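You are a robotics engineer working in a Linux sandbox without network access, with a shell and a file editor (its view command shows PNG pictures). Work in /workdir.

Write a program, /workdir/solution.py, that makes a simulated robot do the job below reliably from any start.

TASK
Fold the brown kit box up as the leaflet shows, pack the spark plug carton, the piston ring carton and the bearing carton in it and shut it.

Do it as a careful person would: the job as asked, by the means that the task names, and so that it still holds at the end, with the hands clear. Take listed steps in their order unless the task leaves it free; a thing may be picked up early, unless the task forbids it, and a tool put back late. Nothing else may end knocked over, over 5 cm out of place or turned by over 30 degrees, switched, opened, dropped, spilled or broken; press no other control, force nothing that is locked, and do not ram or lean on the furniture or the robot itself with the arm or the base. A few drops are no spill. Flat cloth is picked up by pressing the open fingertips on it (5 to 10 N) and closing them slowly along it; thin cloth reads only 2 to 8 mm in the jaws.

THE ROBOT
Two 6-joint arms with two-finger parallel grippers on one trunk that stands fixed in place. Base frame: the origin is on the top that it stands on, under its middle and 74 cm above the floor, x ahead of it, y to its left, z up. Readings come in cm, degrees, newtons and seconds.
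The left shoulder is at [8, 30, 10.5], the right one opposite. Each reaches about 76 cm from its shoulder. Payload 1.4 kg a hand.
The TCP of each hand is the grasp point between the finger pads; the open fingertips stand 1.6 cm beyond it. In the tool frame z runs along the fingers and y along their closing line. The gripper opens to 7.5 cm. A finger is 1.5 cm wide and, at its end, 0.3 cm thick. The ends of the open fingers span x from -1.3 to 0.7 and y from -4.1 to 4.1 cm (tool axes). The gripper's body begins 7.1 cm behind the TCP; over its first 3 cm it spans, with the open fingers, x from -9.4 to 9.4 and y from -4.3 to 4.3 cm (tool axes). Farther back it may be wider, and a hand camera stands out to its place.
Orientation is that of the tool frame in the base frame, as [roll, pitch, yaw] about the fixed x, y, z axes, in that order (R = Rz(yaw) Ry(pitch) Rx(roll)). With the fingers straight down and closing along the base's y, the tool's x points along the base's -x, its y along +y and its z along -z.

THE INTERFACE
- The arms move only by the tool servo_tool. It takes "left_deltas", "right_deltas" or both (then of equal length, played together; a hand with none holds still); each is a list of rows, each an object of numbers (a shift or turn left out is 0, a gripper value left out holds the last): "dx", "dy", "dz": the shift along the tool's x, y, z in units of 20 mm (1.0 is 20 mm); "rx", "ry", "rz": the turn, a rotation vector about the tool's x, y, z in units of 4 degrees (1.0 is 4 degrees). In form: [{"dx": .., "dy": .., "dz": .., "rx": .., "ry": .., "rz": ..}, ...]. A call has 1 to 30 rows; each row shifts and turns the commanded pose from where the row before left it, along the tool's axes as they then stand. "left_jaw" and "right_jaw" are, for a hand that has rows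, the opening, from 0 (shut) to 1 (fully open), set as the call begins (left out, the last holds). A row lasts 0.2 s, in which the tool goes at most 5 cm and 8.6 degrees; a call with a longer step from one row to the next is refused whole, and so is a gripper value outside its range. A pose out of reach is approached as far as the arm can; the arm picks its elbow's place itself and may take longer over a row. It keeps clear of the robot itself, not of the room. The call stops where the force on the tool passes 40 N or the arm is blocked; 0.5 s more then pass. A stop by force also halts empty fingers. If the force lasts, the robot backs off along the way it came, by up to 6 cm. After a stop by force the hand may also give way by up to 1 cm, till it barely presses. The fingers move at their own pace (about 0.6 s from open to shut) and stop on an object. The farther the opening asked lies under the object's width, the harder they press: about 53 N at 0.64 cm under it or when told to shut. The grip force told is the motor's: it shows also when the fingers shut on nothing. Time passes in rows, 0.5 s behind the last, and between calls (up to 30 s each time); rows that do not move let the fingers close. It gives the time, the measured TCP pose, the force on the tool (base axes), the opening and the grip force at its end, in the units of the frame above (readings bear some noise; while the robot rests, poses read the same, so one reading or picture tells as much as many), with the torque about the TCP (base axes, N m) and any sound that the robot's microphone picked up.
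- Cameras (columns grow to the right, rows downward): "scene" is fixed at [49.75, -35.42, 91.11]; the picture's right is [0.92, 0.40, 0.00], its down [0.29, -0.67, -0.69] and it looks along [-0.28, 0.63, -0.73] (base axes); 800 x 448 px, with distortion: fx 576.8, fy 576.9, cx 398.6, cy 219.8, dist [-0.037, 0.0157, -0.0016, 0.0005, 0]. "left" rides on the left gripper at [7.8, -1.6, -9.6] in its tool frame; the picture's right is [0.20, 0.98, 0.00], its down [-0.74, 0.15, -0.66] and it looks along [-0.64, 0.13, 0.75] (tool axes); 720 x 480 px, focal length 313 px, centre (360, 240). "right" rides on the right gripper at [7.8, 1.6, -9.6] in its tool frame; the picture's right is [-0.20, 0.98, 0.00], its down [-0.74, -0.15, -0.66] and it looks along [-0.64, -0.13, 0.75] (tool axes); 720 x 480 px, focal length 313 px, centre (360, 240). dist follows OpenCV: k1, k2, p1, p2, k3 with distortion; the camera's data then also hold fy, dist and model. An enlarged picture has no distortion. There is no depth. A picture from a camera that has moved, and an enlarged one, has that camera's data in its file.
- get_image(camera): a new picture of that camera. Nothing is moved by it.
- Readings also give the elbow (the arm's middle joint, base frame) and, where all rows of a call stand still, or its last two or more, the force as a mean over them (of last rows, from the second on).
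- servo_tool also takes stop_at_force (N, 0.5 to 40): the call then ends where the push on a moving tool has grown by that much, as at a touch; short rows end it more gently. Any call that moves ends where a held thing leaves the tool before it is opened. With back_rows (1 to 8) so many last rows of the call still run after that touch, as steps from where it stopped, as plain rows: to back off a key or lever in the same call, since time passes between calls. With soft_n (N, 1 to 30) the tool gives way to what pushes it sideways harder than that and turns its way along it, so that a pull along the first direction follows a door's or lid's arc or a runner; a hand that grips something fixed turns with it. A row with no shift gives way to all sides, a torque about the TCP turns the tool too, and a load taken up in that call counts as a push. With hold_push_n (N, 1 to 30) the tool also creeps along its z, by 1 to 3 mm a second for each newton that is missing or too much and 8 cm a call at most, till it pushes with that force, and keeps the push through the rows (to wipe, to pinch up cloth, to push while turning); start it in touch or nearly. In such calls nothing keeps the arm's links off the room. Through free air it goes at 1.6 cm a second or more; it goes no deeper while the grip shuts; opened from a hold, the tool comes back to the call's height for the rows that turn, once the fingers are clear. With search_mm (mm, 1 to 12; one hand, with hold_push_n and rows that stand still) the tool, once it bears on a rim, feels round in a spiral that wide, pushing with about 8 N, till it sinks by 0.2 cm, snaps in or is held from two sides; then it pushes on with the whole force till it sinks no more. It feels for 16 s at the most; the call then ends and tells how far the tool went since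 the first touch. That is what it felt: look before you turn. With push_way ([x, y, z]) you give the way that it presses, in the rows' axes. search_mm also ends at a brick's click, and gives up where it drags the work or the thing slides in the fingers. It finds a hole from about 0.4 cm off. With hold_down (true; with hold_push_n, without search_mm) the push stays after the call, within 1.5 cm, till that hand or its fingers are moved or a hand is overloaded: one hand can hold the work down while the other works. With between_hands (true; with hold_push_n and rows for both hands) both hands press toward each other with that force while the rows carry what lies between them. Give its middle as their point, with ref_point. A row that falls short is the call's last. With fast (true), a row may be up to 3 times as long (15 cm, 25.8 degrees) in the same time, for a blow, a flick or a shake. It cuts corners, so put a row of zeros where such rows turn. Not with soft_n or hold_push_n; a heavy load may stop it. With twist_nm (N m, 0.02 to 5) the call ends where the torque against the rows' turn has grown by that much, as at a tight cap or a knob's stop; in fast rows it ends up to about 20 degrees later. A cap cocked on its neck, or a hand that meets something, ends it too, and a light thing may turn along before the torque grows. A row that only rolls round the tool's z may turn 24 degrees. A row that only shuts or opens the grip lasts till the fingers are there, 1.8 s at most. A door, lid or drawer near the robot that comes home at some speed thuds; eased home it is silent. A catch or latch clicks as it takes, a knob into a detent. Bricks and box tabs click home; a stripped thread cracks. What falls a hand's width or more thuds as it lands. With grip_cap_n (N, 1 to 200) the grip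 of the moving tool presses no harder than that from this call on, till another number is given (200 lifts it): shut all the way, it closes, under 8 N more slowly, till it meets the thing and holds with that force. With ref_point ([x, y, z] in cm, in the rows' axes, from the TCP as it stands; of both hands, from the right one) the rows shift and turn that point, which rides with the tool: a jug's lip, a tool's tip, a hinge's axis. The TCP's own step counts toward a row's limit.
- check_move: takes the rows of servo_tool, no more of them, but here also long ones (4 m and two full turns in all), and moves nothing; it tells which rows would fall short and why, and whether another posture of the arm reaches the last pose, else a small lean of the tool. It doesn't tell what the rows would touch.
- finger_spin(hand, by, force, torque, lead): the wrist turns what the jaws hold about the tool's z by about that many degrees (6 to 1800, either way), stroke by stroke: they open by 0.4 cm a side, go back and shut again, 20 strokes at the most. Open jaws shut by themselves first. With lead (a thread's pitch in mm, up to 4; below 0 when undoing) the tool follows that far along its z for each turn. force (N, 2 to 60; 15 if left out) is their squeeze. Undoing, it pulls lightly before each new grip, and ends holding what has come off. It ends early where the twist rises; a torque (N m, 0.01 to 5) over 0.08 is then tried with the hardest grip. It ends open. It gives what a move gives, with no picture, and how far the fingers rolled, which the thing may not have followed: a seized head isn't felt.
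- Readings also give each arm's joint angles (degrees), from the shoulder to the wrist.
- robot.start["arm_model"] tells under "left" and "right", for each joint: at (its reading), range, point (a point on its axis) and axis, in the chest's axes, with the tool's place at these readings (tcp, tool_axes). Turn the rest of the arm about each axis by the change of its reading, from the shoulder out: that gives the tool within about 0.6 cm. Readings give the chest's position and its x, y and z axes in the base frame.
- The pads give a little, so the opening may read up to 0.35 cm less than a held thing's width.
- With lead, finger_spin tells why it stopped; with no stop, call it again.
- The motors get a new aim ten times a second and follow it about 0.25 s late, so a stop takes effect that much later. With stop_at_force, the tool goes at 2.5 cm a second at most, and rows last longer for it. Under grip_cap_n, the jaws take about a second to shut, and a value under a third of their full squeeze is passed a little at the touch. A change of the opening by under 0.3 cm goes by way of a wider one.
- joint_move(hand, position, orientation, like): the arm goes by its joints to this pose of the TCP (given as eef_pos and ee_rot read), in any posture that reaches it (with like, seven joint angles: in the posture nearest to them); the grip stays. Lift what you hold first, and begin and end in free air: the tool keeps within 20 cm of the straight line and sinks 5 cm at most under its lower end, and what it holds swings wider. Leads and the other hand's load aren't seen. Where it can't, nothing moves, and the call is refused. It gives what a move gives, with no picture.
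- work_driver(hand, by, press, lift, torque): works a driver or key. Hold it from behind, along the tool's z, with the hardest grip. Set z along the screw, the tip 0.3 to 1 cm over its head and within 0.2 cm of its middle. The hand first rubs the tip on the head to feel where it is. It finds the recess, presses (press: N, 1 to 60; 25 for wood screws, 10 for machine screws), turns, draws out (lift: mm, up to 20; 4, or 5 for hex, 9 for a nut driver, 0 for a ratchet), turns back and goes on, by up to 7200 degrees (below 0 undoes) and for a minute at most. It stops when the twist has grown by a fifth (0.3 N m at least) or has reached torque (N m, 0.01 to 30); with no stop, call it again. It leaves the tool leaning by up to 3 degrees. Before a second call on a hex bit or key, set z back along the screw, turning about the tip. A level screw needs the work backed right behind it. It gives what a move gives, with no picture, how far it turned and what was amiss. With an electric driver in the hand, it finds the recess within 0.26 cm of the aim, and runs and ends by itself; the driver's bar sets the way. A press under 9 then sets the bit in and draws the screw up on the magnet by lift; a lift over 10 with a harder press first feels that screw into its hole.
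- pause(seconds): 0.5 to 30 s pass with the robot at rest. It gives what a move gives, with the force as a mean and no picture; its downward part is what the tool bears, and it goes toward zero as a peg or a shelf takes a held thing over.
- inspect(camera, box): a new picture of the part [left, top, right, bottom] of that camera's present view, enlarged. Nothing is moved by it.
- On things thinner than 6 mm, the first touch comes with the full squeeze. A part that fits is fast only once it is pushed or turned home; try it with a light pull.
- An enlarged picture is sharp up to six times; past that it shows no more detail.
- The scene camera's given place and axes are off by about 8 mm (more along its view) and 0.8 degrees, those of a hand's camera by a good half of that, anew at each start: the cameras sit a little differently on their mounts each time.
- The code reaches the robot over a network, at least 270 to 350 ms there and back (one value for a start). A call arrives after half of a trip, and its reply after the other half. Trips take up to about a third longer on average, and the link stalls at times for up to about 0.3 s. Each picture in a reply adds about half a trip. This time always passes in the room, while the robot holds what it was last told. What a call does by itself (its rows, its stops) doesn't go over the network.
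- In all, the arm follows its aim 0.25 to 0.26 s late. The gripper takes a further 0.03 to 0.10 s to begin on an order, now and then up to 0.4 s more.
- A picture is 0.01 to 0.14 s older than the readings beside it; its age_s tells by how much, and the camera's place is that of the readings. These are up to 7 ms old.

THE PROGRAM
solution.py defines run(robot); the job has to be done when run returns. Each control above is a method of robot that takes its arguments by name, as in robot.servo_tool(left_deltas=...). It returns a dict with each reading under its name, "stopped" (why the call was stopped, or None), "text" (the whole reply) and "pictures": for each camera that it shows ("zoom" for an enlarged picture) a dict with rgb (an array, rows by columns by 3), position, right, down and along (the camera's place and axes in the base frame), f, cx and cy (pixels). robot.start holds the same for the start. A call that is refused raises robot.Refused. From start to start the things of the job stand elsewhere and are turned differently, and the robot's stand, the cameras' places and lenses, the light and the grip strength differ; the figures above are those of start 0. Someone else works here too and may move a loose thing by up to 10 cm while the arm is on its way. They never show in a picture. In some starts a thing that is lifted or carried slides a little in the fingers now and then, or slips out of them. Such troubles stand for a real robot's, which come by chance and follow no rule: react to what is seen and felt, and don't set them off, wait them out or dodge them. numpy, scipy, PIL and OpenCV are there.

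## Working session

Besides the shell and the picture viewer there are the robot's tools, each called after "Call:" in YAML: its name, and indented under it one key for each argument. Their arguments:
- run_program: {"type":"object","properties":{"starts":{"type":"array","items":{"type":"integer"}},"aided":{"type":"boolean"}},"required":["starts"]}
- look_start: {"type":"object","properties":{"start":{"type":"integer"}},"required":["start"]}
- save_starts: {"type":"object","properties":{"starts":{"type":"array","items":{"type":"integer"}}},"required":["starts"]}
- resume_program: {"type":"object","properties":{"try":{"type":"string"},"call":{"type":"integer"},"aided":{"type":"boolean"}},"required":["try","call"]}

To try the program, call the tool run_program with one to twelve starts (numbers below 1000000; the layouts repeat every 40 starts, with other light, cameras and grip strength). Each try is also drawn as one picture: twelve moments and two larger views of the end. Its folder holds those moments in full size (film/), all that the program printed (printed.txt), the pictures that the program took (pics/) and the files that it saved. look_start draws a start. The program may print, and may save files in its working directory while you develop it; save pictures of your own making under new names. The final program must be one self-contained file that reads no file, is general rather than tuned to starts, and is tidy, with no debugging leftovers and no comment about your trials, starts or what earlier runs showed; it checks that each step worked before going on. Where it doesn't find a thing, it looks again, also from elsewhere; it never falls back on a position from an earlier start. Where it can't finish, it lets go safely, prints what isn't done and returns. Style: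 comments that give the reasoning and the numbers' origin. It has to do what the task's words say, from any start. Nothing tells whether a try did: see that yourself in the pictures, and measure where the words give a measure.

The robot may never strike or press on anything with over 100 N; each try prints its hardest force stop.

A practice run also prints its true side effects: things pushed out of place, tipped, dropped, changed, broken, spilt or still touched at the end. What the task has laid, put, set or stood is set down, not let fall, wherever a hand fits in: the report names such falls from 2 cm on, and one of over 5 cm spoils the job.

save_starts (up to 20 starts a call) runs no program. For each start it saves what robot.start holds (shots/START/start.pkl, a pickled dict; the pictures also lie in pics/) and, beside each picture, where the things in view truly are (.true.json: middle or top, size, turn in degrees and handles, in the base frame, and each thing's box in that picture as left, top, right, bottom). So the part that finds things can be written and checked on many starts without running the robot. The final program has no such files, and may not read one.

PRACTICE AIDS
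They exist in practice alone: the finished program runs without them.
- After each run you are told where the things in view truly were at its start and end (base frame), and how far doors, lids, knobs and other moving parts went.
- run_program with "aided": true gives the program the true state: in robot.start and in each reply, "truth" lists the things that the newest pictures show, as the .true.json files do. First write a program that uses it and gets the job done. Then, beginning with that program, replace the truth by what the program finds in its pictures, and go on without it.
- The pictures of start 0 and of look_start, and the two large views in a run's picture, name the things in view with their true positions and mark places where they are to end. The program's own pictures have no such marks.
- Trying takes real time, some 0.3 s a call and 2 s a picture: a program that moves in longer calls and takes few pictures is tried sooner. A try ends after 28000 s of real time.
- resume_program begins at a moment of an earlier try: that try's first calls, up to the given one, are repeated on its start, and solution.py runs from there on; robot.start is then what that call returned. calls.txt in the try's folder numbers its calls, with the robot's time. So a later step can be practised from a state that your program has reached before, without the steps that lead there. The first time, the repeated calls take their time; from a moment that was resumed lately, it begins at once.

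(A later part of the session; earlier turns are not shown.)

```bash
cd /workdir; cat src/d_sight.py
```

```text
# ---------------------------------------------------------------- pictures

# Corners of a finger and of the gripper's body in the tool frame, to blank them out of the hand's own pictures.
FINGER = vec(*[(x, y, TIP - back) for x, thick, back in (
    (0.7, 0.4, 0), (-0.7, 0.4, 0), (0.8, 2, 5.6), (-5.9, 1, 5.6), (0.8, 2, 8.7), (-8, 2, 8.7)) for y in (0, thick)])
PALM = vec(*choices((-9.4, 1), (-4.5, 4.5), (-6.8, -11)))


def drawn(pieces, shape):
    mask = np.zeros(shape, np.uint8)
    for corners in pieces:
        cv2.fillConvexPoly(mask, cv2.convexHull((16 * corners).astype(np.int32)), 1, shift=4)
    return mask


def sampled(image, pixels):
    return cv2.remap(image, pixels.astype(np.float32), None, cv2.INTER_LINEAR)


def ramp(values, middle, width):
    return np.clip((values - middle) / width, -1, 1)


def bench_colour(rgb):
    """Nearly all that is not bench is warmer than it, so the bench lies low in the order of warmth."""
    colours = rgb[::4, ::4].reshape(-1, 3) + 3.0
    colours = colours[(colours.max(1) < 235) & (colours.max(1) > 60)]
    colours /= colours.mean(1, keepdims=True)
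    order = np.argsort(colours[:, 0] - colours[:, 2])
    return np.median(colours[order[len(order) // 7:len(order) // 3]], 0)


def camera_pose(picture):
    axes = Rotation.from_matrix(np.c_[picture["right"], picture["down"], picture["along"]]).as_matrix()
    return pose(axes, picture["position"])


class Lens:
    """A hand's camera as it is said to sit on the tool."""

    def __init__(self, picture, tool):
        self.mount = np.linalg.inv(tool) @ camera_pose(picture)
        self.focal, self.centre = picture["f"], vec(picture["cx"], picture["cy"]) - 0.5
        self.shape = picture["rgb"].shape[:2]

    def pixels(self, points):
        return points[..., :2] / np.maximum(points[..., 2:], 0.5) * self.focal + self.centre

    def past_gripper(self, opening):
        finger = FINGER + opening / 2 * Y
        parts = [self.pixels(apply(np.linalg.inv(self.mount), part)) for part in (PALM, finger, finger * (1, -1, 1))]
        return cv2.erode(1 - drawn(parts, self.shape), np.ones((27, 27)))


class View:
    """One picture. Free is where the robot does not show in it."""

    def __init__(self, picture, lens, grey, arms, hand):
        self.rgb = cv2.GaussianBlur(picture["rgb"].astype(np.float32), (0, 0), 0.8)
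        self.lens, self.grey, self.hand = lens, grey, hand
        self.reading = joints(camera_pose(picture) @ np.linalg.inv(lens.mount), hand)
        self.camera, self.colours = arms.pose(hand) @ lens.mount, {}
        self.free = lens.past_gripper(arms.opening(hand))
        for arm in HANDS:
            centres = apply(np.linalg.inv(self.camera), ball_centres(arms.posture(arm), arm)[0])
            for centre, radius, link in zip(centres, BALL_RADIUS, BALL_LINK):
                if centre[2] > max(radius, np.hypot(*centre[:2]) / 2) and (arm != hand or link < 4):
                    size = 1.15 * radius * lens.focal * np.linalg.norm(centre) / centre[2] ** 2
                    cv2.circle(self.free, lens.pixels(centre).astype(int).tolist(), int(size), 0, -1)
        self.free = cv2.erode(self.free, np.ones((9, 9)), borderValue=0)

    def pixels(self, points):
        return self.lens.pixels((points - self.camera[:3, 3]) @ self.camera[:3, :3])

    def shows(self, colour):
        """For each pixel, from -1 (not this colour) to 1; 0 where it cannot tell. With the bench taken as grey,
        card has a warmth of 0.12 or more in any light until it is overexposed."""
        if colour not in self.colours:
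            balanced = (self.rgb + 3) / self.grey
            red, green, blue = np.moveaxis(balanced / balanced.sum(2, keepdims=True), 2, 0)
            glare = ramp(self.rgb[..., 0], max(np.percentile(self.rgb[..., 0], 97), 235) - 8, 6)
            signs = {"brown": np.maximum(ramp(red - blue, 0.06, 0.03), np.minimum(glare, 0.4)),
                     "yellow": ramp(np.minimum(red, 2 * green - red) - blue, 0.085, 0.04),
                     "blue": ramp(np.minimum(blue - red, 2 * (blue - green)), 0.05, 0.03),
                     "green": ramp(green - np.maximum(red, blue), 0.035, 0.02)}
            if colour == "black":  # the tray is darker than the bench round it and, unlike a shadow, less green
                plain = np.float32(self.free * (np.max(list(signs.values()), 0) < 0))
                tone = np.log(self.rgb.sum(2) + 10) + 70 * cv2.blur(green, (7, 7))
                around = cv2.blur(tone * plain, (301, 301)) / (cv2.blur(plain, (301, 301)) + 1e-6)
                sign = np.where(plain, ramp(around - tone, 0.25, 0.2), -0.3 * signs["brown"])
            else:
                sign = signs[colour]
            if colour != "brown":  # closes up the cartons' print
                sign = cv2.morphologyEx(sign, cv2.MORPH_CLOSE, np.ones((9, 9)))
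            self.colours[colour] = np.float32(sign * self.free)
        return self.colours[colour]

    def edges_of(self, box):
        """The edge samples in sight, each on the face that is turned to the camera: their panels,
        their places on the blank, their pixels and the way out of the panel in the picture."""
        to_panels = np.linalg.inv(vec(*box.panels.values()))
        eyes = to_panels[:, :3] @ self.camera[:, 3] - CARD / 2 * Z
        inner = eyes[EDGE_PANEL, 2] > 0
        points = EDGE_POINT - 0.12 * (inner & (EDGE_CREASE > 0))[:, None] * EDGE_OUTWARD
        points[:, 2] = CARD * inner
        places = box.edge_points(EDGE_PANEL, points)
        pixels = self.pixels(places)
        seen = (sampled(self.free, pixels[None])[0] > 0) & (vec(90, *box.angles.values())[EDGE_CREASE] > 45)
        for number, (to_panel, eye, panel) in enumerate(zip(to_panels, eyes, PANELS.values())):
            local = apply(to_panel, places[seen]) - CARD / 2 * Z
            share = local[:, 2] / (local[:, 2] - eye[2])
            crossing = (local + share[:, None] * (eye - local))[:, :2]
            seen[seen] = (EDGE_PANEL[seen] == number) | (abs(share - 0.5) > 0.5) | ~within(panel[3], crossing, 0.1)
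        panel, points, pixels, outward = EDGE_PANEL[seen], points[seen], pixels[seen], EDGE_OUTWARD[seen] / 100
        along, out = (self.pixels(box.edge_points(panel, points + way)) - pixels
                      for way in (outward[:, (1, 0, 2, 3)] * (-1, 1, 0, 0), outward))
        normals = along[:, ::-1] * (1, -1) / np.linalg.norm(along, axis=1)[:, None]
        return panel, points, pixels, normals * np.sign((normals * out).sum(1))[:, None]

    def nearest_edges(self, pixels, normals, reach):
        """How far along each normal the clearest edge near by lies, and how clear it is, from 0 to 1.
        Cut edges and slits are dark, so a step to the darker counts more."""
        steps = np.arange(-reach - 2, reach + 2.1, 0.5)
        profiles = sampled(self.rgb, np.clip(pixels[:, None] + normals[:, None] * steps[:, None],
                                             0, np.flip(self.free.shape) - 1))
        slopes = (profiles[:, 4:] - profiles[:, :-4]) / (profiles[..., 0].mean(1)[:, None, None] + 50)
        strength = np.linalg.norm(slopes, axis=2) * np.where(slopes[..., 0] < 0, 1, 0.5)
        peaks = (strength * (strength == ndimage.maximum_filter1d(strength, 5)))[:, 2:-2]
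        best = np.argmax(peaks ** 0.5 * np.exp(-0.7 * (steps[4:-4] / reach) ** 2), 1)
        return steps[4:-4][best], ramp(peaks[np.arange(len(best)), best], 0.06, 0.03) / 2 + 0.5

    def likeness(self, box):
        """Square centimetres of card that the box would explain, and edge samples borne out, less those that are not."""
        covered = drawn(map(self.pixels, box.pieces()), self.free.shape)
        scale = np.linalg.norm((self.camera - box.frame)[:3, 3]) / self.lens.focal
        area = cv2.mean(self.shows("brown"), covered)[0] * cv2.countNonZero(covered) * scale ** 2
        *_, pixels, normals = self.edges_of(box)
        if not len(pixels):
            return area
        offsets, clear = self.nearest_edges(pixels, normals, 3)
        return area + np.sum(clear / (1 + (offsets / 3) ** 2) - 0.4)


def locate(views, thing, spread, turns, cell):
    """Where, within spread of its place, the thing covers most of its colour and has least of it round about,
    and how well, up to 1; then the next best places. The pictures are laid flat on the bench for that."""
    reach = int(np.linalg.norm(np.vstack(thing.pieces()) - thing.frame[:3, 3], axis=1).max() * 1.2 / cell) + 8
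    count = int(spread / cell)
    steps = cell * np.arange(-count - reach, count + reach + 1)
    middle = vec(*thing.place[:2], thing.level)
    cells = middle + np.stack([*np.meshgrid(steps, steps), np.zeros((len(steps),) * 2)], 2)
    scores = np.zeros((len(turns), 2 * count + 1, 2 * count + 1), np.float32)
    for view in views:
        flat = sampled(view.shows(thing.colour), view.pixels(cells))
        # In a wide search the line of sight is not known yet; then the thing is taken as seen from above.
        eye = view.camera[:3, 3] - middle if spread < 20 else 1000 * Z
        for score, turn in zip(scores, turns):
            rays = [piece - middle - eye for piece in thing.at(thing.place + turn * Z).pieces()]
            shape = drawn([(eye + ray * eye[2] / np.maximum(-ray[:, 2:], 1))[:, :2] / cell + reach for ray in rays],
                          (2 * reach + 1,) * 2)
            pattern = 2 * np.float32(shape) - cv2.dilate(shape, np.ones((5, 5)))
            score += cv2.matchTemplate(flat, pattern / abs(pattern).sum(), cv2.TM_CCORR)
    while True:
        turn, y, x = np.unravel_index(np.argmax(scores), scores.shape)
        yield thing.at(thing.place + ((x - count) * cell, (y - count) * cell, turns[turn])), scores.max()
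        scores[abs(wrap(turns - turns[turn])) < 50, max(y - 15, 0):y + 16, max(x - 15, 0):x + 16] = -9


def search(views, thing):
    """The likeliest places of a thing on the whole bench."""
    size = np.ptp(np.vstack(thing.pieces()), axis=0).max()
    places = locate(views, thing.at((26, 0, 0)), 66, np.arange(-180, 180, 10), 0.5 + size / 70)
    return [found for found, _ in itertools.islice(places, 60) if 3 < found.place[0] < FAR_LIMIT + 3][:10] or [thing]


def spot(view, block, spread, least=0.42):
    """The tray or a carton, if the picture shows it that well within spread of where it was."""
    turn = min(10 * spread, 90)
    found, _ = next(locate([view], block, spread, np.arange(-turn, turn + 1, 10), 0.4))
    found, score = next(locate([view], found, 1.5, np.arange(-12, 13, 1.5), 0.15))
    return found if score > least else None


def best_angles(view, box, names):
    """Tries each of these creases through its range, with a little favour for the angle that was expected."""
    expected = box.angles
    for name in names + names[:-1]:
        low = -45 if "ear" in name else -3
        box = max((box.folded({name: angle}) for angle in (box.angles[name], *range(low, 126, 3))),
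                  key=lambda each: view.likeness(each) - min(abs(each.angles[name] - expected[name]) / 8, 4))
    return box


# ---------------------------------------------------------------- keeping track

# What is estimated. For each arm the errors of its joints' zeros, of its root and of its camera's seat;
# the box's place and folds; and the play of the joints in the newest picture.
ARM = {"left": slice(0, 18), "right": slice(18, 36)}
PLACE, ANGLES, PLAY = slice(36, 39), slice(39, 53), slice(53, 59)
ARM_ERRORS = (1, 1, 1, 2.2, 2.2, 3) + (0.5,) * 3 + (0.6,) * 3 + (0.4,) * 3 + (0.3,) * 3
ANYWHERE = (10, 10, 30)
Fit = namedtuple("Fit", "state covariance box seen borne surprise")


def view_postures():
    """A spread of postures for looking; the wrist's pitch is drawn in place of its joint."""
    q = np.random.default_rng(0).uniform((-45, -20, 30, -15, 40, -100), (85, 70, 135, 55, 140, 100), (30000, 6))
    q[:, 3] = 180 - q[:, 1:4].sum(1)
    q = q[own_room(q, "left") > 2.5]
    return q, link_frames(q, "left")[:, 6, 2] @ vec(0, 0, TIP, 1)


class Eyes:
    """Finds things with the hands' cameras. Every picture of the box also tells of the arms' errors, which a
    Kalman filter gathers, so the hands get more exact as the work goes on."""

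    def __init__(self, arms):
        self.arms = arms
        self.state, self.covariance = np.zeros(PLAY.stop), np.diag(vec(*2 * ARM_ERRORS, *23 * (1,)) ** 2)
        self.state[[10, 28]] = -0.6  # both roots are pitched alike by the arms' weight
        self.postures, self.heights = view_postures()
        first = arms.robot.start["pictures"]
        self.lenses = {hand: Lens(first[hand], arms.sent[hand]) for hand in HANDS}
        self.first_pictures = {hand: [first[hand]["rgb"]] for hand in HANDS}
        self.greys = {}

    def aim_view(self, view, state):
        errors = state[ARM[view.hand]]
        view.camera = true_pose(view.reading + state[PLAY], errors, view.hand) @ view.lens.mount @ misplaced(errors[12:])

    def picture(self, hand):
        picture = self.arms.robot.get_image(camera=hand)["pictures"][hand]
        pictures = self.first_pictures[hand]
        if len(pictures) < 7 and self.arms.opening(hand) > OPEN - 0.1:
            pictures.append(picture["rgb"])
            self.greys[hand] = np.median([bench_colour(rgb) for rgb in pictures], 0)
            if len(pictures) == 7:
                self.seat_camera(hand)
        view = View(picture, self.lenses[hand], self.greys[hand], self.arms, hand)
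        self.state[PLAY] = 0
        self.aim_view(view, self.state)
        return view

    def seat_camera(self, hand):
        """Learns how the camera sits from the fingertips: their outline is what all pictures have in common."""
        slopes = [ndimage.gaussian_gradient_magnitude(np.log(rgb.mean(2) + 10), 0.8) for rgb in self.first_pictures[hand]]
        labels = ndimage.label(np.median(slopes, 0) > 0.035, np.ones((3, 3)))[0]
        outline = np.argwhere((labels > 0) & (np.bincount(labels.ravel())[labels] > 200))[:, ::-1]
        lens = self.lenses[hand]

        def tips(state):
            return lens.pixels(apply(np.linalg.inv(lens.mount @ misplaced(state[ARM[hand]][12:])),
                                     [(0.6, y, TIP) for y in (-3.85, 3.85)]))

        found = []
        for tip in tips(self.state):
            near = outline[abs(outline - tip).max(1) < 35]
            found.append(near[near[:, 1] < near[0, 1] + 3].mean(0) if len(near) else tip + 99)
        miss = (found - tips(self.state)).ravel()
        slope = np.array([(tips(self.state + nudge) - tips(self.state)).ravel() / 0.01 for nudge in 0.01 * np.eye(PLAY.stop)]).T
        weight = np.linalg.inv(slope @ self.covariance @ slope.T + 4 * np.eye(4))
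        if miss @ weight @ miss < 25:
            gain = self.covariance @ slope.T @ weight
            self.believe(self.state + gain @ miss, self.covariance - gain @ slope @ self.covariance)

    def believe(self, state, covariance):
        self.state, self.covariance = state, covariance
        self.arms.errors = {hand: state[ARM[hand]] for hand in HANDS}

    def forget(self, part, spread):
        """Takes a part of the state as known to within spread, whatever was seen before."""
        index = np.arange(PLAY.stop)[part]
        self.covariance[index] = self.covariance[:, index] = 0
        self.covariance[index, index] = np.square(spread)

    def best_view(self, hand, points, weights, used, variety):
        """The worth and the posture of the best view of weighted points: from above, near at hand,
        past the other arm, and unlike the postures used."""
        arms, lens, other = self.arms, self.lenses[hand], OTHER[hand]
        q = self.postures[self.heights > arms.safe_height + 1]
        if arms.height(hand) > arms.safe_height:
            q = np.vstack([q, arms.posture(hand)])
        cameras = link_frames(q, hand)[:, 6] * (1, SIDE[hand], 1, 1) @ lens.mount
        rays = points - cameras[:, None, :, 3]
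        lengths = np.linalg.norm(rays, axis=2)
        pixels = np.clip(lens.pixels(rays @ cameras[:, :, :3]), 0, np.flip(lens.shape) - 1).astype(int)
        free = cv2.erode(lens.past_gripper(arms.opening(hand)), np.ones((21, 21)), borderValue=0)
        seen = (free[pixels[..., 1], pixels[..., 0]] * np.clip(-3 * rays[..., 2] / lengths - 0.9, 0, 1)
                * np.minimum(1, 32 / lengths) * weights / np.sum(weights))
        cost = abs(q - arms.posture(hand)).max(1) / 700
        if used:
            cost -= variety * np.minimum(np.linalg.norm((q[:, None] - used) * (1, 1, 1, 1, 1, 0.6), axis=2).min(1) / 90, 1)
        best = np.argsort(cost - seen.sum(1))[:300]
        balls = ball_centres(arms.posture(other), other) - cameras[best, None, :, 3]
        along = np.clip(rays[best] @ balls.transpose(0, 2, 1) / lengths[best, :, None] ** 2, 0, 1)
        hidden = (np.linalg.norm(along[..., None] * rays[best, :, None] - balls[:, None], axis=3) < BALL_RADIUS + 1).any(2)
        worth = (seen[best] * ~hidden).sum(1) - cost[best] - 9 * (arms_gap({hand: q[best], other: arms.posture(other)}) < 5)
        return worth.max(), q[best[np.argmax(worth)]], hand

    def view_of(self, points, weights=None, hands=HANDS, used=None, variety=0.4):
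        """Brings a camera to where it sees the points. A hand that is still low over the work either
        takes the picture or gets out of it."""
        arms, used = self.arms, {} if used is None else used
        weights = np.ones(len(points)) if weights is None else weights
        low = [hand for hand in HANDS if arms.height(hand) < arms.safe_height + 0.6]

        def best(hands):
            return max((self.best_view(hand, points, weights, used.get(hand), variety) for hand in hands),
                       key=lambda view: view[0] + 0.1 * (view[2] in low))

        _, q, hand = best(hands)
        if OTHER[hand] in low or arms.route(hand, tool_pose(q, hand))[1] < 1:
            arms.park(OTHER[hand])
            q = best([hand])[1]
        if abs(q - arms.posture(hand)).max() > 0.1:
            arms.travel(hand, tool_pose(q, hand))
        used.setdefault(hand, []).append(q)
        return self.picture(hand)

    def survey(self):
        """Pictures of all that the arms can reach of the bench."""
        points, views = vec(*choices(range(12, 41, 4), range(-62, 63, 4), [0])), []
        weights = np.ones(len(points))
        for hand in 3 * HANDS:
            views.append(self.view_of(points, weights * (1 + (points[:, 1] * SIDE[hand] > 0)), [hand]))
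            weights[sampled(views[-1].free, views[-1].pixels(points)[None])[0] > 0] /= 8
        return views

    def fit(self, view, state, box, mean, reaches, skipped=()):
        """Draws the box's edges to those of the picture, searching less widely each round (Gauss-Newton)."""
        state, prior = state.copy(), np.linalg.inv(self.covariance)
        state[PLACE], state[ANGLES] = box.place, list(box.angles.values())
        mean = mean.copy()
        mean[ANGLES] = state[ANGLES]
        varied = np.r_[ARM[view.hand], PLACE.start:PLAY.stop]

        def box_for(state):
            self.aim_view(view, state)
            return Box(state[PLACE], dict(zip(FOLDS, state[ANGLES])))

        for reach in reaches:
            panel, points, pixels, normals = view.edges_of(box_for(state))
            if len(panel) < 40:
                return None
            offsets, clear = view.nearest_edges(pixels, normals, reach)
            slopes = np.zeros((len(panel), len(state)))
            for index in varied:
                nudged = box_for(state + 0.01 * (np.arange(len(state)) == index))
                slopes[:, index] = ((view.pixels(nudged.edge_points(panel, points)) - pixels) * normals).sum(1) / 0.01
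            # Neighbouring samples err alike, so each counts as if it were 2.5 pixels off.
            weights = clear / (1 + (3 * offsets / reach) ** 2) / max(2.5, reach / 2) ** 2
            weights[swung_by(skipped)[panel]] = 0
            covariance = np.linalg.inv(prior + slopes.T * weights @ slopes)
            state += covariance @ (slopes.T @ (weights * offsets) + prior @ (mean - state))
        seen, borne = (np.bincount(panel, each, len(PANELS)) for each in (None, clear * (abs(offsets) < 2.1)))
        miss = (state - mean) * (np.arange(len(state)) < PLACE.stop)
        return Fit(state, covariance, box_for(state), seen, borne, miss @ prior @ miss)

    def match(self, view, guesses, names, spreads=(0, 12)):
        """The best fit that starts from one of the guesses, or from the card near it, if the picture bears it out.
        Names are the creases that may have changed a lot."""
        self.forget(PLAY, 0.25)
        fits = []
        for spread, guess in choices(spreads, guesses):
            self.forget(ANGLES, [10 if name in names else 0.3 + min(abs(angle) / 15, 2) for name, angle in guess.angles.items()])
            self.aim_view(view, self.state)
            mean = self.state.copy()
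            mean[PLACE] = guess.place
            box = next(locate([view], guess, spread, np.arange(-36, 37, 3), 0.5))[0] if spread else guess
            fit = self.fit(view, mean, box, mean, (20, 14, 9, 6, 4), names)
            fit = fit and self.fit(view, fit.state, best_angles(view, fit.box, names), mean, (6, 4, 3, 3))
            # Edges of card against card show less well than those against the bench.
            least = 0.62 if max(guess.angles.values()) > 45 else 0.78
            if fit and fit.borne.sum() > least * fit.seen.sum() and fit.surprise < 40:
                fits.append((view.likeness(fit.box), fit))
                if fit.borne.sum() > (least + 0.13) * fit.seen.sum() and not doubtful(fit, names):
                    break
        return max(fits, key=lambda pair: pair[0])[1] if fits else None

    def search_box(self, box, views):
        """Wood can pass for card, and the blank for itself turned round, so the edges decide."""
        self.forget(PLACE, ANYWHERE)
        fits = [self.match(view, [guess], [], [0]) for guess in search(views, box) for view in views]
        fits = [(fit.borne.sum() - 0.7 * fit.seen.sum(), fit.box) for fit in fits if fit]
        return max(fits, key=lambda pair: pair[0])[1] if fits else search(views, box)[0]

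    def find_box(self, guesses, names=(), count=1):
        """Looks, from count sides or more, till the box's place and the named creases are sure."""
        used, names, good = {}, list(names), 0
        self.forget(PLACE, ANYWHERE)
        for attempt in range(count + 6):
            if attempt == 4 and not good:
                guesses = [self.search_box(guesses[0], self.survey()), *guesses]
                names = names or [name for name in FOLDS if guesses[0].angles[name] > 8]
            wanted = swung_by(names)[EDGE_PANEL[EDGE_CREASE == 0][::5]]
            view = self.view_of(guesses[0].edge_points()[EDGE_CREASE == 0][::5], wanted + 0.7 * wanted.mean() + 0.01,
                                [HANDS[attempt % 2]] if count > 1 else HANDS, used)
            if fit := self.match(view, guesses, names):
                self.believe(fit.state, fit.covariance)
                names, good = doubtful(fit, names), good + 1
                guesses = [fit.box.folded({name: guess.angles[name] for name in names}) for guess in guesses[:1 + bool(names)]]
                if good >= count + 2 * bool(names):
                    return fit.box
        if good:
            return guesses[0]
        raise Trouble("the box is not to be seen")

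    def glance(self, hand, box, names=()):
        """The box as this hand sees it from where it is, or None if it is not about where it was."""
        self.forget(PLACE, (0.7, 0.7, 2))
        view = self.picture(hand)
        if len(view.edges_of(box)[0]) < 60:
            return box
        fit = self.match(view, [box], list(names), [0])
        return fit and fit.box

    def find_block(self, block):
        """Looks where the tray or a carton was last, then from another side, then all over the bench."""
        used, guesses = {}, [block, block]
        for attempt in range(6):
            if attempt == 2:
                guesses += 4 * search(self.survey(), block)[:3]
            around = Block(block.colour, block.size + (7, 7, 0), guesses[attempt].place)
            if found := spot(self.view_of(around.pieces(4)[0], used=used), guesses[attempt], 14):
                return found
        raise Trouble(f"the {block.colour} {'carton' if block.foot else 'tray'} is not to be seen")

    def find_all(self):
        """The blank, the tray and the cartons. The blank comes first, since it shows how to read the other pictures."""
        views = self.survey()
        box = self.find_box([self.search_box(Box((0, 0, 0)), views)], count=6)
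        for view in views:
            self.aim_view(view, self.state)
        cartons = {name: self.find_block(search(views, carton)[0]) for name, carton in CARTONS.items()}
        middle = np.median([carton.place for carton in cartons.values()], 0)
        tray, _ = next(locate(views, TRAY.at(middle), 12, np.arange(-90, 90, 10), 0.5))
        return box, self.find_block(tray), cartons


def doubtful(fit, names):
    """The creases whose angle the picture does not settle."""
    spreads = np.sqrt(np.diag(fit.covariance)[ANGLES])
    return [name for name, spread, seen, borne in zip(FOLDS, spreads, fit.seen[1:], fit.borne[1:])
            if name in names and (spread > 3 or borne < max(8, 0.55 * seen))]
```

```bash
cd /workdir; cat src/dev.py; cat mk; cat lj.py; cat st.py; cat ed.py
```

```text
# ---- development only
import pickle, builtins, time, traceback, base64, types
np.set_printoptions(precision=1, suppress=True, linewidth=200)
P = globals().get('P', {})
_out = []
def print(*a):
    if not _out: _out.append(open('out.txt', 'w'))
    builtins.print(*a, file=_out[0], flush=True)
short = lambda n: ''.join(w[0] for w in n.split()) if n != 'lid' else n
fm = lambda v, d=1: str(np.round(v, d).tolist()).replace(' ', '').replace('.0,', ',').replace('.0]', ']')
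class Spy:
    def __init__(s, robot):
        s.r, s.start, s.Refused, s.truth, s.log, s.local, s.fresh, s.looks = robot, robot.start, robot.Refused, {}, [], type(robot).__name__ == 'Sim', {}, []
        s.note('start', robot.start, {})
    n = property(lambda s: len(s.log) - 1 + P.get('call', 0))
    def note(s, name, r, k):
        if 'left_eef_pos' in r: s.last = r
        s.now = {t['name'].replace('brown kit box ', ''): t for t in r.get('truth', [])}; s.truth.update(s.now); s.fresh.update(s.now)
        s.log.append(dict(name=name, read={k: v for k, v in s.last.items() if k not in ('pictures', 'truth', 'text')}, truth=s.now, pics={c: {k: v for k, v in (p or {}).items() if k != 'rgb'} for c, p in r['pictures'].items()}))
        extra = [l for l in r['text'].split('\n') if l and not l.startswith(('clock', 'left_', 'right_', 'chest', 'left joints', 'right joints', 'stops so'))]
        if extra and name == 'servo_tool': print('  !', s.n, [e[:160] for e in extra])
        return r
    def __getattr__(s, name): return lambda **k: s.note(name, getattr(s.r, name)(**k), k)
    G = np.eye(4)
    def place(s, n): t = s.truth[n]; return place_of(s.G @ planar(*t['centre'][:2], t['yaw']))
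    def box(s): return Box(s.place('brown kit box'), {n: s.truth[n]['now'] for n in FOLDS if n in s.truth})
NAMES = dict(black='spares tray', yellow='spark plug carton', blue='piston ring carton', green='bearing carton')
class DevEyes(Eyes):
    def picture(e, hand):
        v = super().picture(hand); v.n = e.s.n; v.read = e.s.log[-1]['read']; v.truth = e.s.now; return v
    def match(e, view, guesses, names, spreads=(0, 12)):
        rec = dict(n=view.n, hand=view.hand, state=e.state.copy(), cov=e.covariance.copy(), guesses=[(g.place, g.angles) for g in guesses], names=list(names), spreads=spreads, read=view.read, grey=view.grey, truth=view.truth, G=e.s.G)
        f = super().match(view, guesses, names, spreads)
        if not e.__dict__.get('quiet'):
            e.s.looks.append(dict(rec, fit=f and (f.box.place, f.box.angles, f.state))); e.tags.append(view.hand[0] + ('%d/%d' % (100 * f.borne.sum() / f.seen.sum(), f.seen.sum()) + '?' * len(doubtful(f, names)) if f else '-'))
        return f
    def search_box(e, box, views):
        e.quiet = 1; b = super().search_box(box, views); e.quiet = 0; print(e.s.n, 'search', fm(b.place)); return b
    def judge(e, b, tag, names):
        s = e.s; o = [s.n, tag, *e.tags, fm(b.place)]; e.tags = []; bad = False
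        if 'brown kit box' in s.fresh:
            t = s.box(); d = b.place - t.place; d[2] = wrap(d[2]); o += ['d' + fm(d)]; bad = np.hypot(*d[:2]) > (1.2 if s.G[0, 3] else 2.5) or abs(d[2]) > 4
            for n in FOLDS:
                if n in s.fresh:
                    m = abs(b.angles[n] - t.angles[n])
                    if n in names or m > 5: o += ['%s=%.0f(%.0f)' % (short(n), b.angles[n], t.angles[n])]
                    bad |= m > (40 if n in ('wall top', 'inner wall') else 14)
            if bad:
                o += ['WRONG']
                if P.get('fix'): b = Box(t.place, {**b.angles, **{n: t.angles[n] for n in FOLDS if n in s.fresh}})
        else: o += ['%s=%.0f' % (short(n), b.angles[n]) for n in names]
        if tag == 'look' or names or bad: print(*o)
        return b
    def find_box(e, guesses, names=(), count=1):
        e.s.fresh = {}; e.tags = []
        try: b = super().find_box(guesses, names, count)
        except Trouble as t:
            print('LOST', t, *e.tags)
            if not P.get('fix'): raise
            b = guesses[0]
        return e.judge(b, 'look', names)
    def glance(e, hand, box, names=()):
        e.s.fresh = {}; e.tags = []; b = super().glance(hand, box, names)
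        if not b: print(e.s.n, 'GLANCE fails')
        return b and (e.judge(b, 'glance', names) if names else b)
class TrueEyes(DevEyes):
    def picture(e, hand):
        e.s.get_image(camera=hand); v = View.__new__(View); v.lens = e.lenses[hand]; v.camera = e.arms.pose(hand) @ v.lens.mount; v.free = v.lens.past_gripper(OPEN); return v
    def find_box(e, guesses, names=(), count=1):
        e.tags = []; used = {}
        for k in range(min(count, 2)): e.view_of(guesses[0].edge_points()[EDGE_CREASE == 0][::5], swung_by(names)[EDGE_PANEL[EDGE_CREASE == 0][::5]] + .15, [HANDS[k]] if count > 1 else HANDS, used)
        b = e.s.box(); print(e.s.n, 'look', fm(b.place), *['%s=%.0f' % (short(n), b.angles[n]) for n in names]); return b
    def glance(e, hand, box, names=()): return e.s.box()
    def find_all(e):
        e.survey(); return e.s.box(), TRAY.at(e.s.place('spares tray')), {n: c.at(e.s.place(n)) for n, c in CARTONS.items()}
class DevJob(Job):
    def make_room(j, script, ways, outcome):
        t = time.time(); w = super().make_room(script, ways, outcome); f = getattr(script, 'func', script)
        print(j.s.n, '>', f.__name__, short(getattr(script, 'keywords', {}).get('name', '')), *w, 'room %.1f' % script_room(script(j.box.at(ORIGIN), *w), [j.box.frame])[0]); return w
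    def move_box(j, goal): print(j.s.n, 'move box to', fm(goal)); super().move_box(goal)
    def move_tray(j, goal): print(j.s.n, 'move tray to', fm(goal)); super().move_tray(goal)
    def look(j, *a, **k):
        super().look(*a, **k); j.keep()
    def keep(j):
        e = j.eyes; j.kept[j.s.n] = dict(state=e.state.copy(), cov=e.covariance.astype('f4'), greys=dict(e.greys), lenses={h: vars(l) for h, l in e.lenses.items()}, box=(j.box.place, j.box.angles), tray=j.tray.place, home=j.tray_home, front=j.front_hand, cartons={n: c.place for n, c in j.cartons.items()}, G=j.s.G, step=j.step)
_spot, _run = spot, run
def run(robot):
    global spot, sag
    s = Spy(robot); K = P.get('kept') and pickle.loads(base64.b64decode(P['kept']))
    if s.local: sag = lambda q: 0
    a = Arms(s); E = TrueEyes if s.local else DevEyes
    if s.local or K:
        s.start = dict(s.start, pictures={h: dict(rgb=np.zeros((480, 720, 3)), f=313, cx=360, cy=240, position=apply(a.sent[h], (7.8, -1.6 * SIDE[h], -9.6)), **{k: a.sent[h][:3, :3] @ v for k, v in dict(right=(.2 * SIDE[h], .98, 0), down=(-.74, .15 * SIDE[h], -.66), along=(-.64, .13 * SIDE[h], .75)).items()}) for h in HANDS})
    e = E(a); j = DevJob(a, e); e.s = j.s = s; e.tags = []; j.kept = {}
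    def spot(view, block, spread, *least):
        n = NAMES[block.colour]; f = block.at(s.place(n)) if s.local else _spot(view, block, spread, *least); d = ''
        if f and n in s.now and not s.local: d = f.place - s.place(n); d[2] = wrap(d[2], 90 if block.colour == 'blue' else 180); d = 'd' + fm(d)
        print(s.n, 'spot', block.colour, fm(f.place) if f else 'NONE', d, *(['z', s.now[n]['centre'][2], s.now[n].get('tilt', '')] if n in s.now else [])); return f
    if K:
        e.believe(K['state'], K['cov'].astype(float) + 1e-6 * np.eye(59)); e.greys = K['greys']; e.first_pictures = {h: [0] * 7 for h in HANDS}
        for h in HANDS: vars(e.lenses[h]).update(K['lenses'][h])
        j.box, j.tray, j.tray_home, j.front_hand, s.G = Box(*K['box']), TRAY.at(K['tray']), K['home'], K['front'], K['G']; j.cartons = {n: CARTONS[n].at(p) for n, p in K['cartons'].items()}; j.keep_above([j.box])
    elif P.get('first'):
        j.box, j.tray, j.cartons = e.find_all(); j.front_hand = 'left' if j.tray.place[1] > j.box.place[1] else 'right'
    try:
        j.step = P.get('first', K['step'] if K else 0)
        if 'exp' in globals(): exp(s, a, j)
        for j.step, (name, step) in list(enumerate(j.steps()))[j.step:P.get('last', 99) + 1]:
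            print('==', j.step, name, 'call', s.n, 'clock', round(s.last['clock'])); step()
            if j.step == 0 and 'brown kit box' in s.truth and not s.local: s.G = j.box.frame @ np.linalg.inv(s.box().frame); print('errors', fm(e.state[:18]), fm(e.state[18:36]))
            if s.local and s.r.__dict__.get('clicked'): s.r.d.eq_active[-3:] = True
        print('DONE')
    except Exception as t:
        print('TROUBLE', t if isinstance(t, Trouble) else traceback.format_exc()); a.back_off()
    finally:
        if not s.local: pickle.dump(dict(log=s.log, looks=s.looks, kept=j.kept, lenses={h: vars(l) for h, l in e.lenses.items()}, call=P.get('call', 0)), open('log.pkl', 'wb'))
    for h in HANDS:
        with suppress(Trouble): a.park(h)
    s.get_image(camera='scene')
    print('END clock', round(s.last['clock']), *['%s=%.0f' % (short(k), t['now']) for k, t in s.truth.items() if 'now' in t])
#!/bin/bash
# mk 'P dict' [exp.py] [out]: development build;  mk final
cd /workdir
if [ "$1" = final ]; then cat src/[a-g]_*.py > solution.py; else (cat src/[a-g]_*.py; echo "P = {**globals().get('P', {}), **dict($1)}"; cat src/dev.py ${2:-/dev/null}) > ${3:-solution.py}; fi
"""lj.py LAYOUTS [k=v ...]: the whole job on the replica; logs in /tmp/lj/N/out.txt"""
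import sys,os,runpy,subprocess,time,multiprocessing as mp
os.environ['OMP_NUM_THREADS']=os.environ['OPENBLAS_NUM_THREADS']='1'
sys.path.insert(0,'/workdir');import sim
P={k:eval(v) for k,v in (a.split('=',1) for a in sys.argv[2:])}
S=f'/tmp/lj{os.getpid()}.py';subprocess.run(['/workdir/mk','',P.get('x','/dev/null'),S])
def one(n):
    d=f'/tmp/lj/{n}';os.makedirs(d,exist_ok=True);os.chdir(d);t=time.time()
    b,tr=sim.layout(n)
    if tr==(25,45,0): tr=(26,b[1]+35,40)
    g=runpy.run_path(S,dict(P=dict(P,n=n),Sim=sim.Sim));r=g['setup']() if 'setup' in g else sim.Sim(b,tr,err=P.get('err',0),seed=n);g['run'](r);r.film()
    L=open('out.txt').read();return f'{n} {time.time()-t:.0f}s '+' '.join(f'{k}:{L.count(k)}' for k in('move box',' > ','Backing','TOUCH','TIGHT') if k in L)+' '+' '.join(l for l in L.split('\n') if l.startswith(('DONE','TROUBLE','END','RES')))
N=eval(sys.argv[1])
with mp.Pool(2,maxtasksperchild=1) as p:
    for o in p.imap(one,N): print(o,flush=True)
import subprocess,sys,time
exec(subprocess.run('cat src/[a-f]_*.py',shell=True,capture_output=True,text=True).stdout)
xs=np.arange(16,33,2);ys=np.arange(-21,22,3);yaws=np.arange(-90,91,10)
J=Job(None,None);J.tray=TRAY.at((29.5,-31,90));J.front_hand='right'
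def smap(b,script,ways,outcome={}):
    t=time.time();Pl=vec(*[(x,y,w) for y,w,x in choices(ys,yaws,xs)]);ok=J.clear_at(b,Pl,4.5)&J.clear_at(b.folded(outcome),Pl,4.5);r=np.full(len(Pl),-9.)
    r[ok]=np.max([script_room(script(b,*w),frames_of(Pl[ok])) for w in ways],0).clip(-8,9);r=r.reshape(len(ys),len(yaws),-1).max(2)
    return [''.join(' ' if v==-9 else '.' if v<1 else str(int(v)) for v in l) for l in r]
def show(**M):
    print('   ',*['%-20s'%k for k in M])
    for i,y in enumerate(ys): print('%3d'%y,*[m[i]+'|' for m in M.values()])
def why(script,place):
    held={};o=[]
    for n,(h,aims,*_) in enumerate(script):
        if not aims: continue
        q=postures(aims,[planar(*place)],h)[0];c=ball_centres(q,h);i,j=OWN_PAIRS;own=np.linalg.norm(c[:,i]-c[:,j],axis=2)-BALL_RADIUS[i]-BALL_RADIUS[j]
        jm=np.minimum(q-JOINT_MIN,JOINT_MAX-q)/4;a,k=np.unravel_index(jm.argmin(),jm.shape);o.append((jm.min(),f's{n}.{a} q{k+1}={q[a,k]:.0f}'))
        a,k=np.unravel_index(own.argmin(),own.shape);o.append((own.min(),f's{n}.{a} own{BALLS[i[k],:4].astype(int)}{BALLS[j[k],:4].astype(int)}'))
        by=FAR_LIMIT+3.5+.6*c[...,2]-c[...,0]-BALL_RADIUS;a,k=np.unravel_index(by.argmin(),by.shape);o.append((by.min(),f's{n}.{a} far{c[a,k].round()}'))
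        ab=(c[...,2]-BALL_RADIUS+1)[:,BULKY];a,k=np.unravel_index(ab.argmin(),ab.shape);o.append((ab.min(),f's{n}.{a} low{BALLS[BULKY][k,:4].astype(int)}'))
        o.append(((q[:,2].min()-14)**2/510,f's{n} stretch'))
        if OTHER[h] in held: o.append((arms_gap({h:q,OTHER[h]:held[OTHER[h]]}).min(),f's{n} gap'))
        held[h]=q[-1]
    print(place,'; '.join('%.1f %s'%v for v in sorted(o)[:3]))
flat=Box(ORIGIN);up=flat.folded({'left side':89,'right side':89,'inner wall':24});ears=up.folded({n:92 for n in FOLDS if 'ear' in n});locked=ears.folded({'front wall':90,'wall top':90,'inner wall':90});winged=locked.folded({'left lid wing':92,'right lid wing':92,'lid flap':62})
if __name__=='__main__':
    PW=holds((0,-10,10),(0,-3,3));CW=holds((0,-20,20),(0,-3,3))
    pc=lambda b,n,top,k=1:{short(n)+'_pinch':smap(b,partial(pinch_up,name=n),[w for w in PW if k or not w[3]]),short(n)+'_crease':smap(b.folded({n:24}),partial(crease_over,name=n,top=top),[w for w in CW if k or not w[3]],{n:90})}
    short=lambda n:''.join(w[0] for w in n.split())
    show(iw=smap(flat,partial(pinch_up,name='inner wall'),PW),**pc(flat,'left side',155),**pc(flat,'right side',155))
    show(**{short(n):smap(up,partial(wipe_ear,name=n,top=146),choices(HANDS,FLIPS)) for n in FOLDS if 'ear' in n},front=smap(ears,crease_front,[('right',-1,t,y,f) for t,y,f in choices((10,0,20),(-2,0),FLIPS)]))
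    show(**pc(locked,'left lid wing',158,0),**pc(locked,'right lid wing',158,0),**pc(locked,'lid flap',112),lid=smap(winged,shut_lid,choices(['left'],FLIPS,(0,20,-20),FLIPS,(0,20,-20))))
def sub(f,a,b):
    f=f if '/' in f or '.' in f else __import__('glob').glob(f'/workdir/src/{f}_*.py')[0]
    t=open(f).read();assert t.count(a)==1,(f,a,t.count(a));open(f,'w').write(t.replace(a,b))
```

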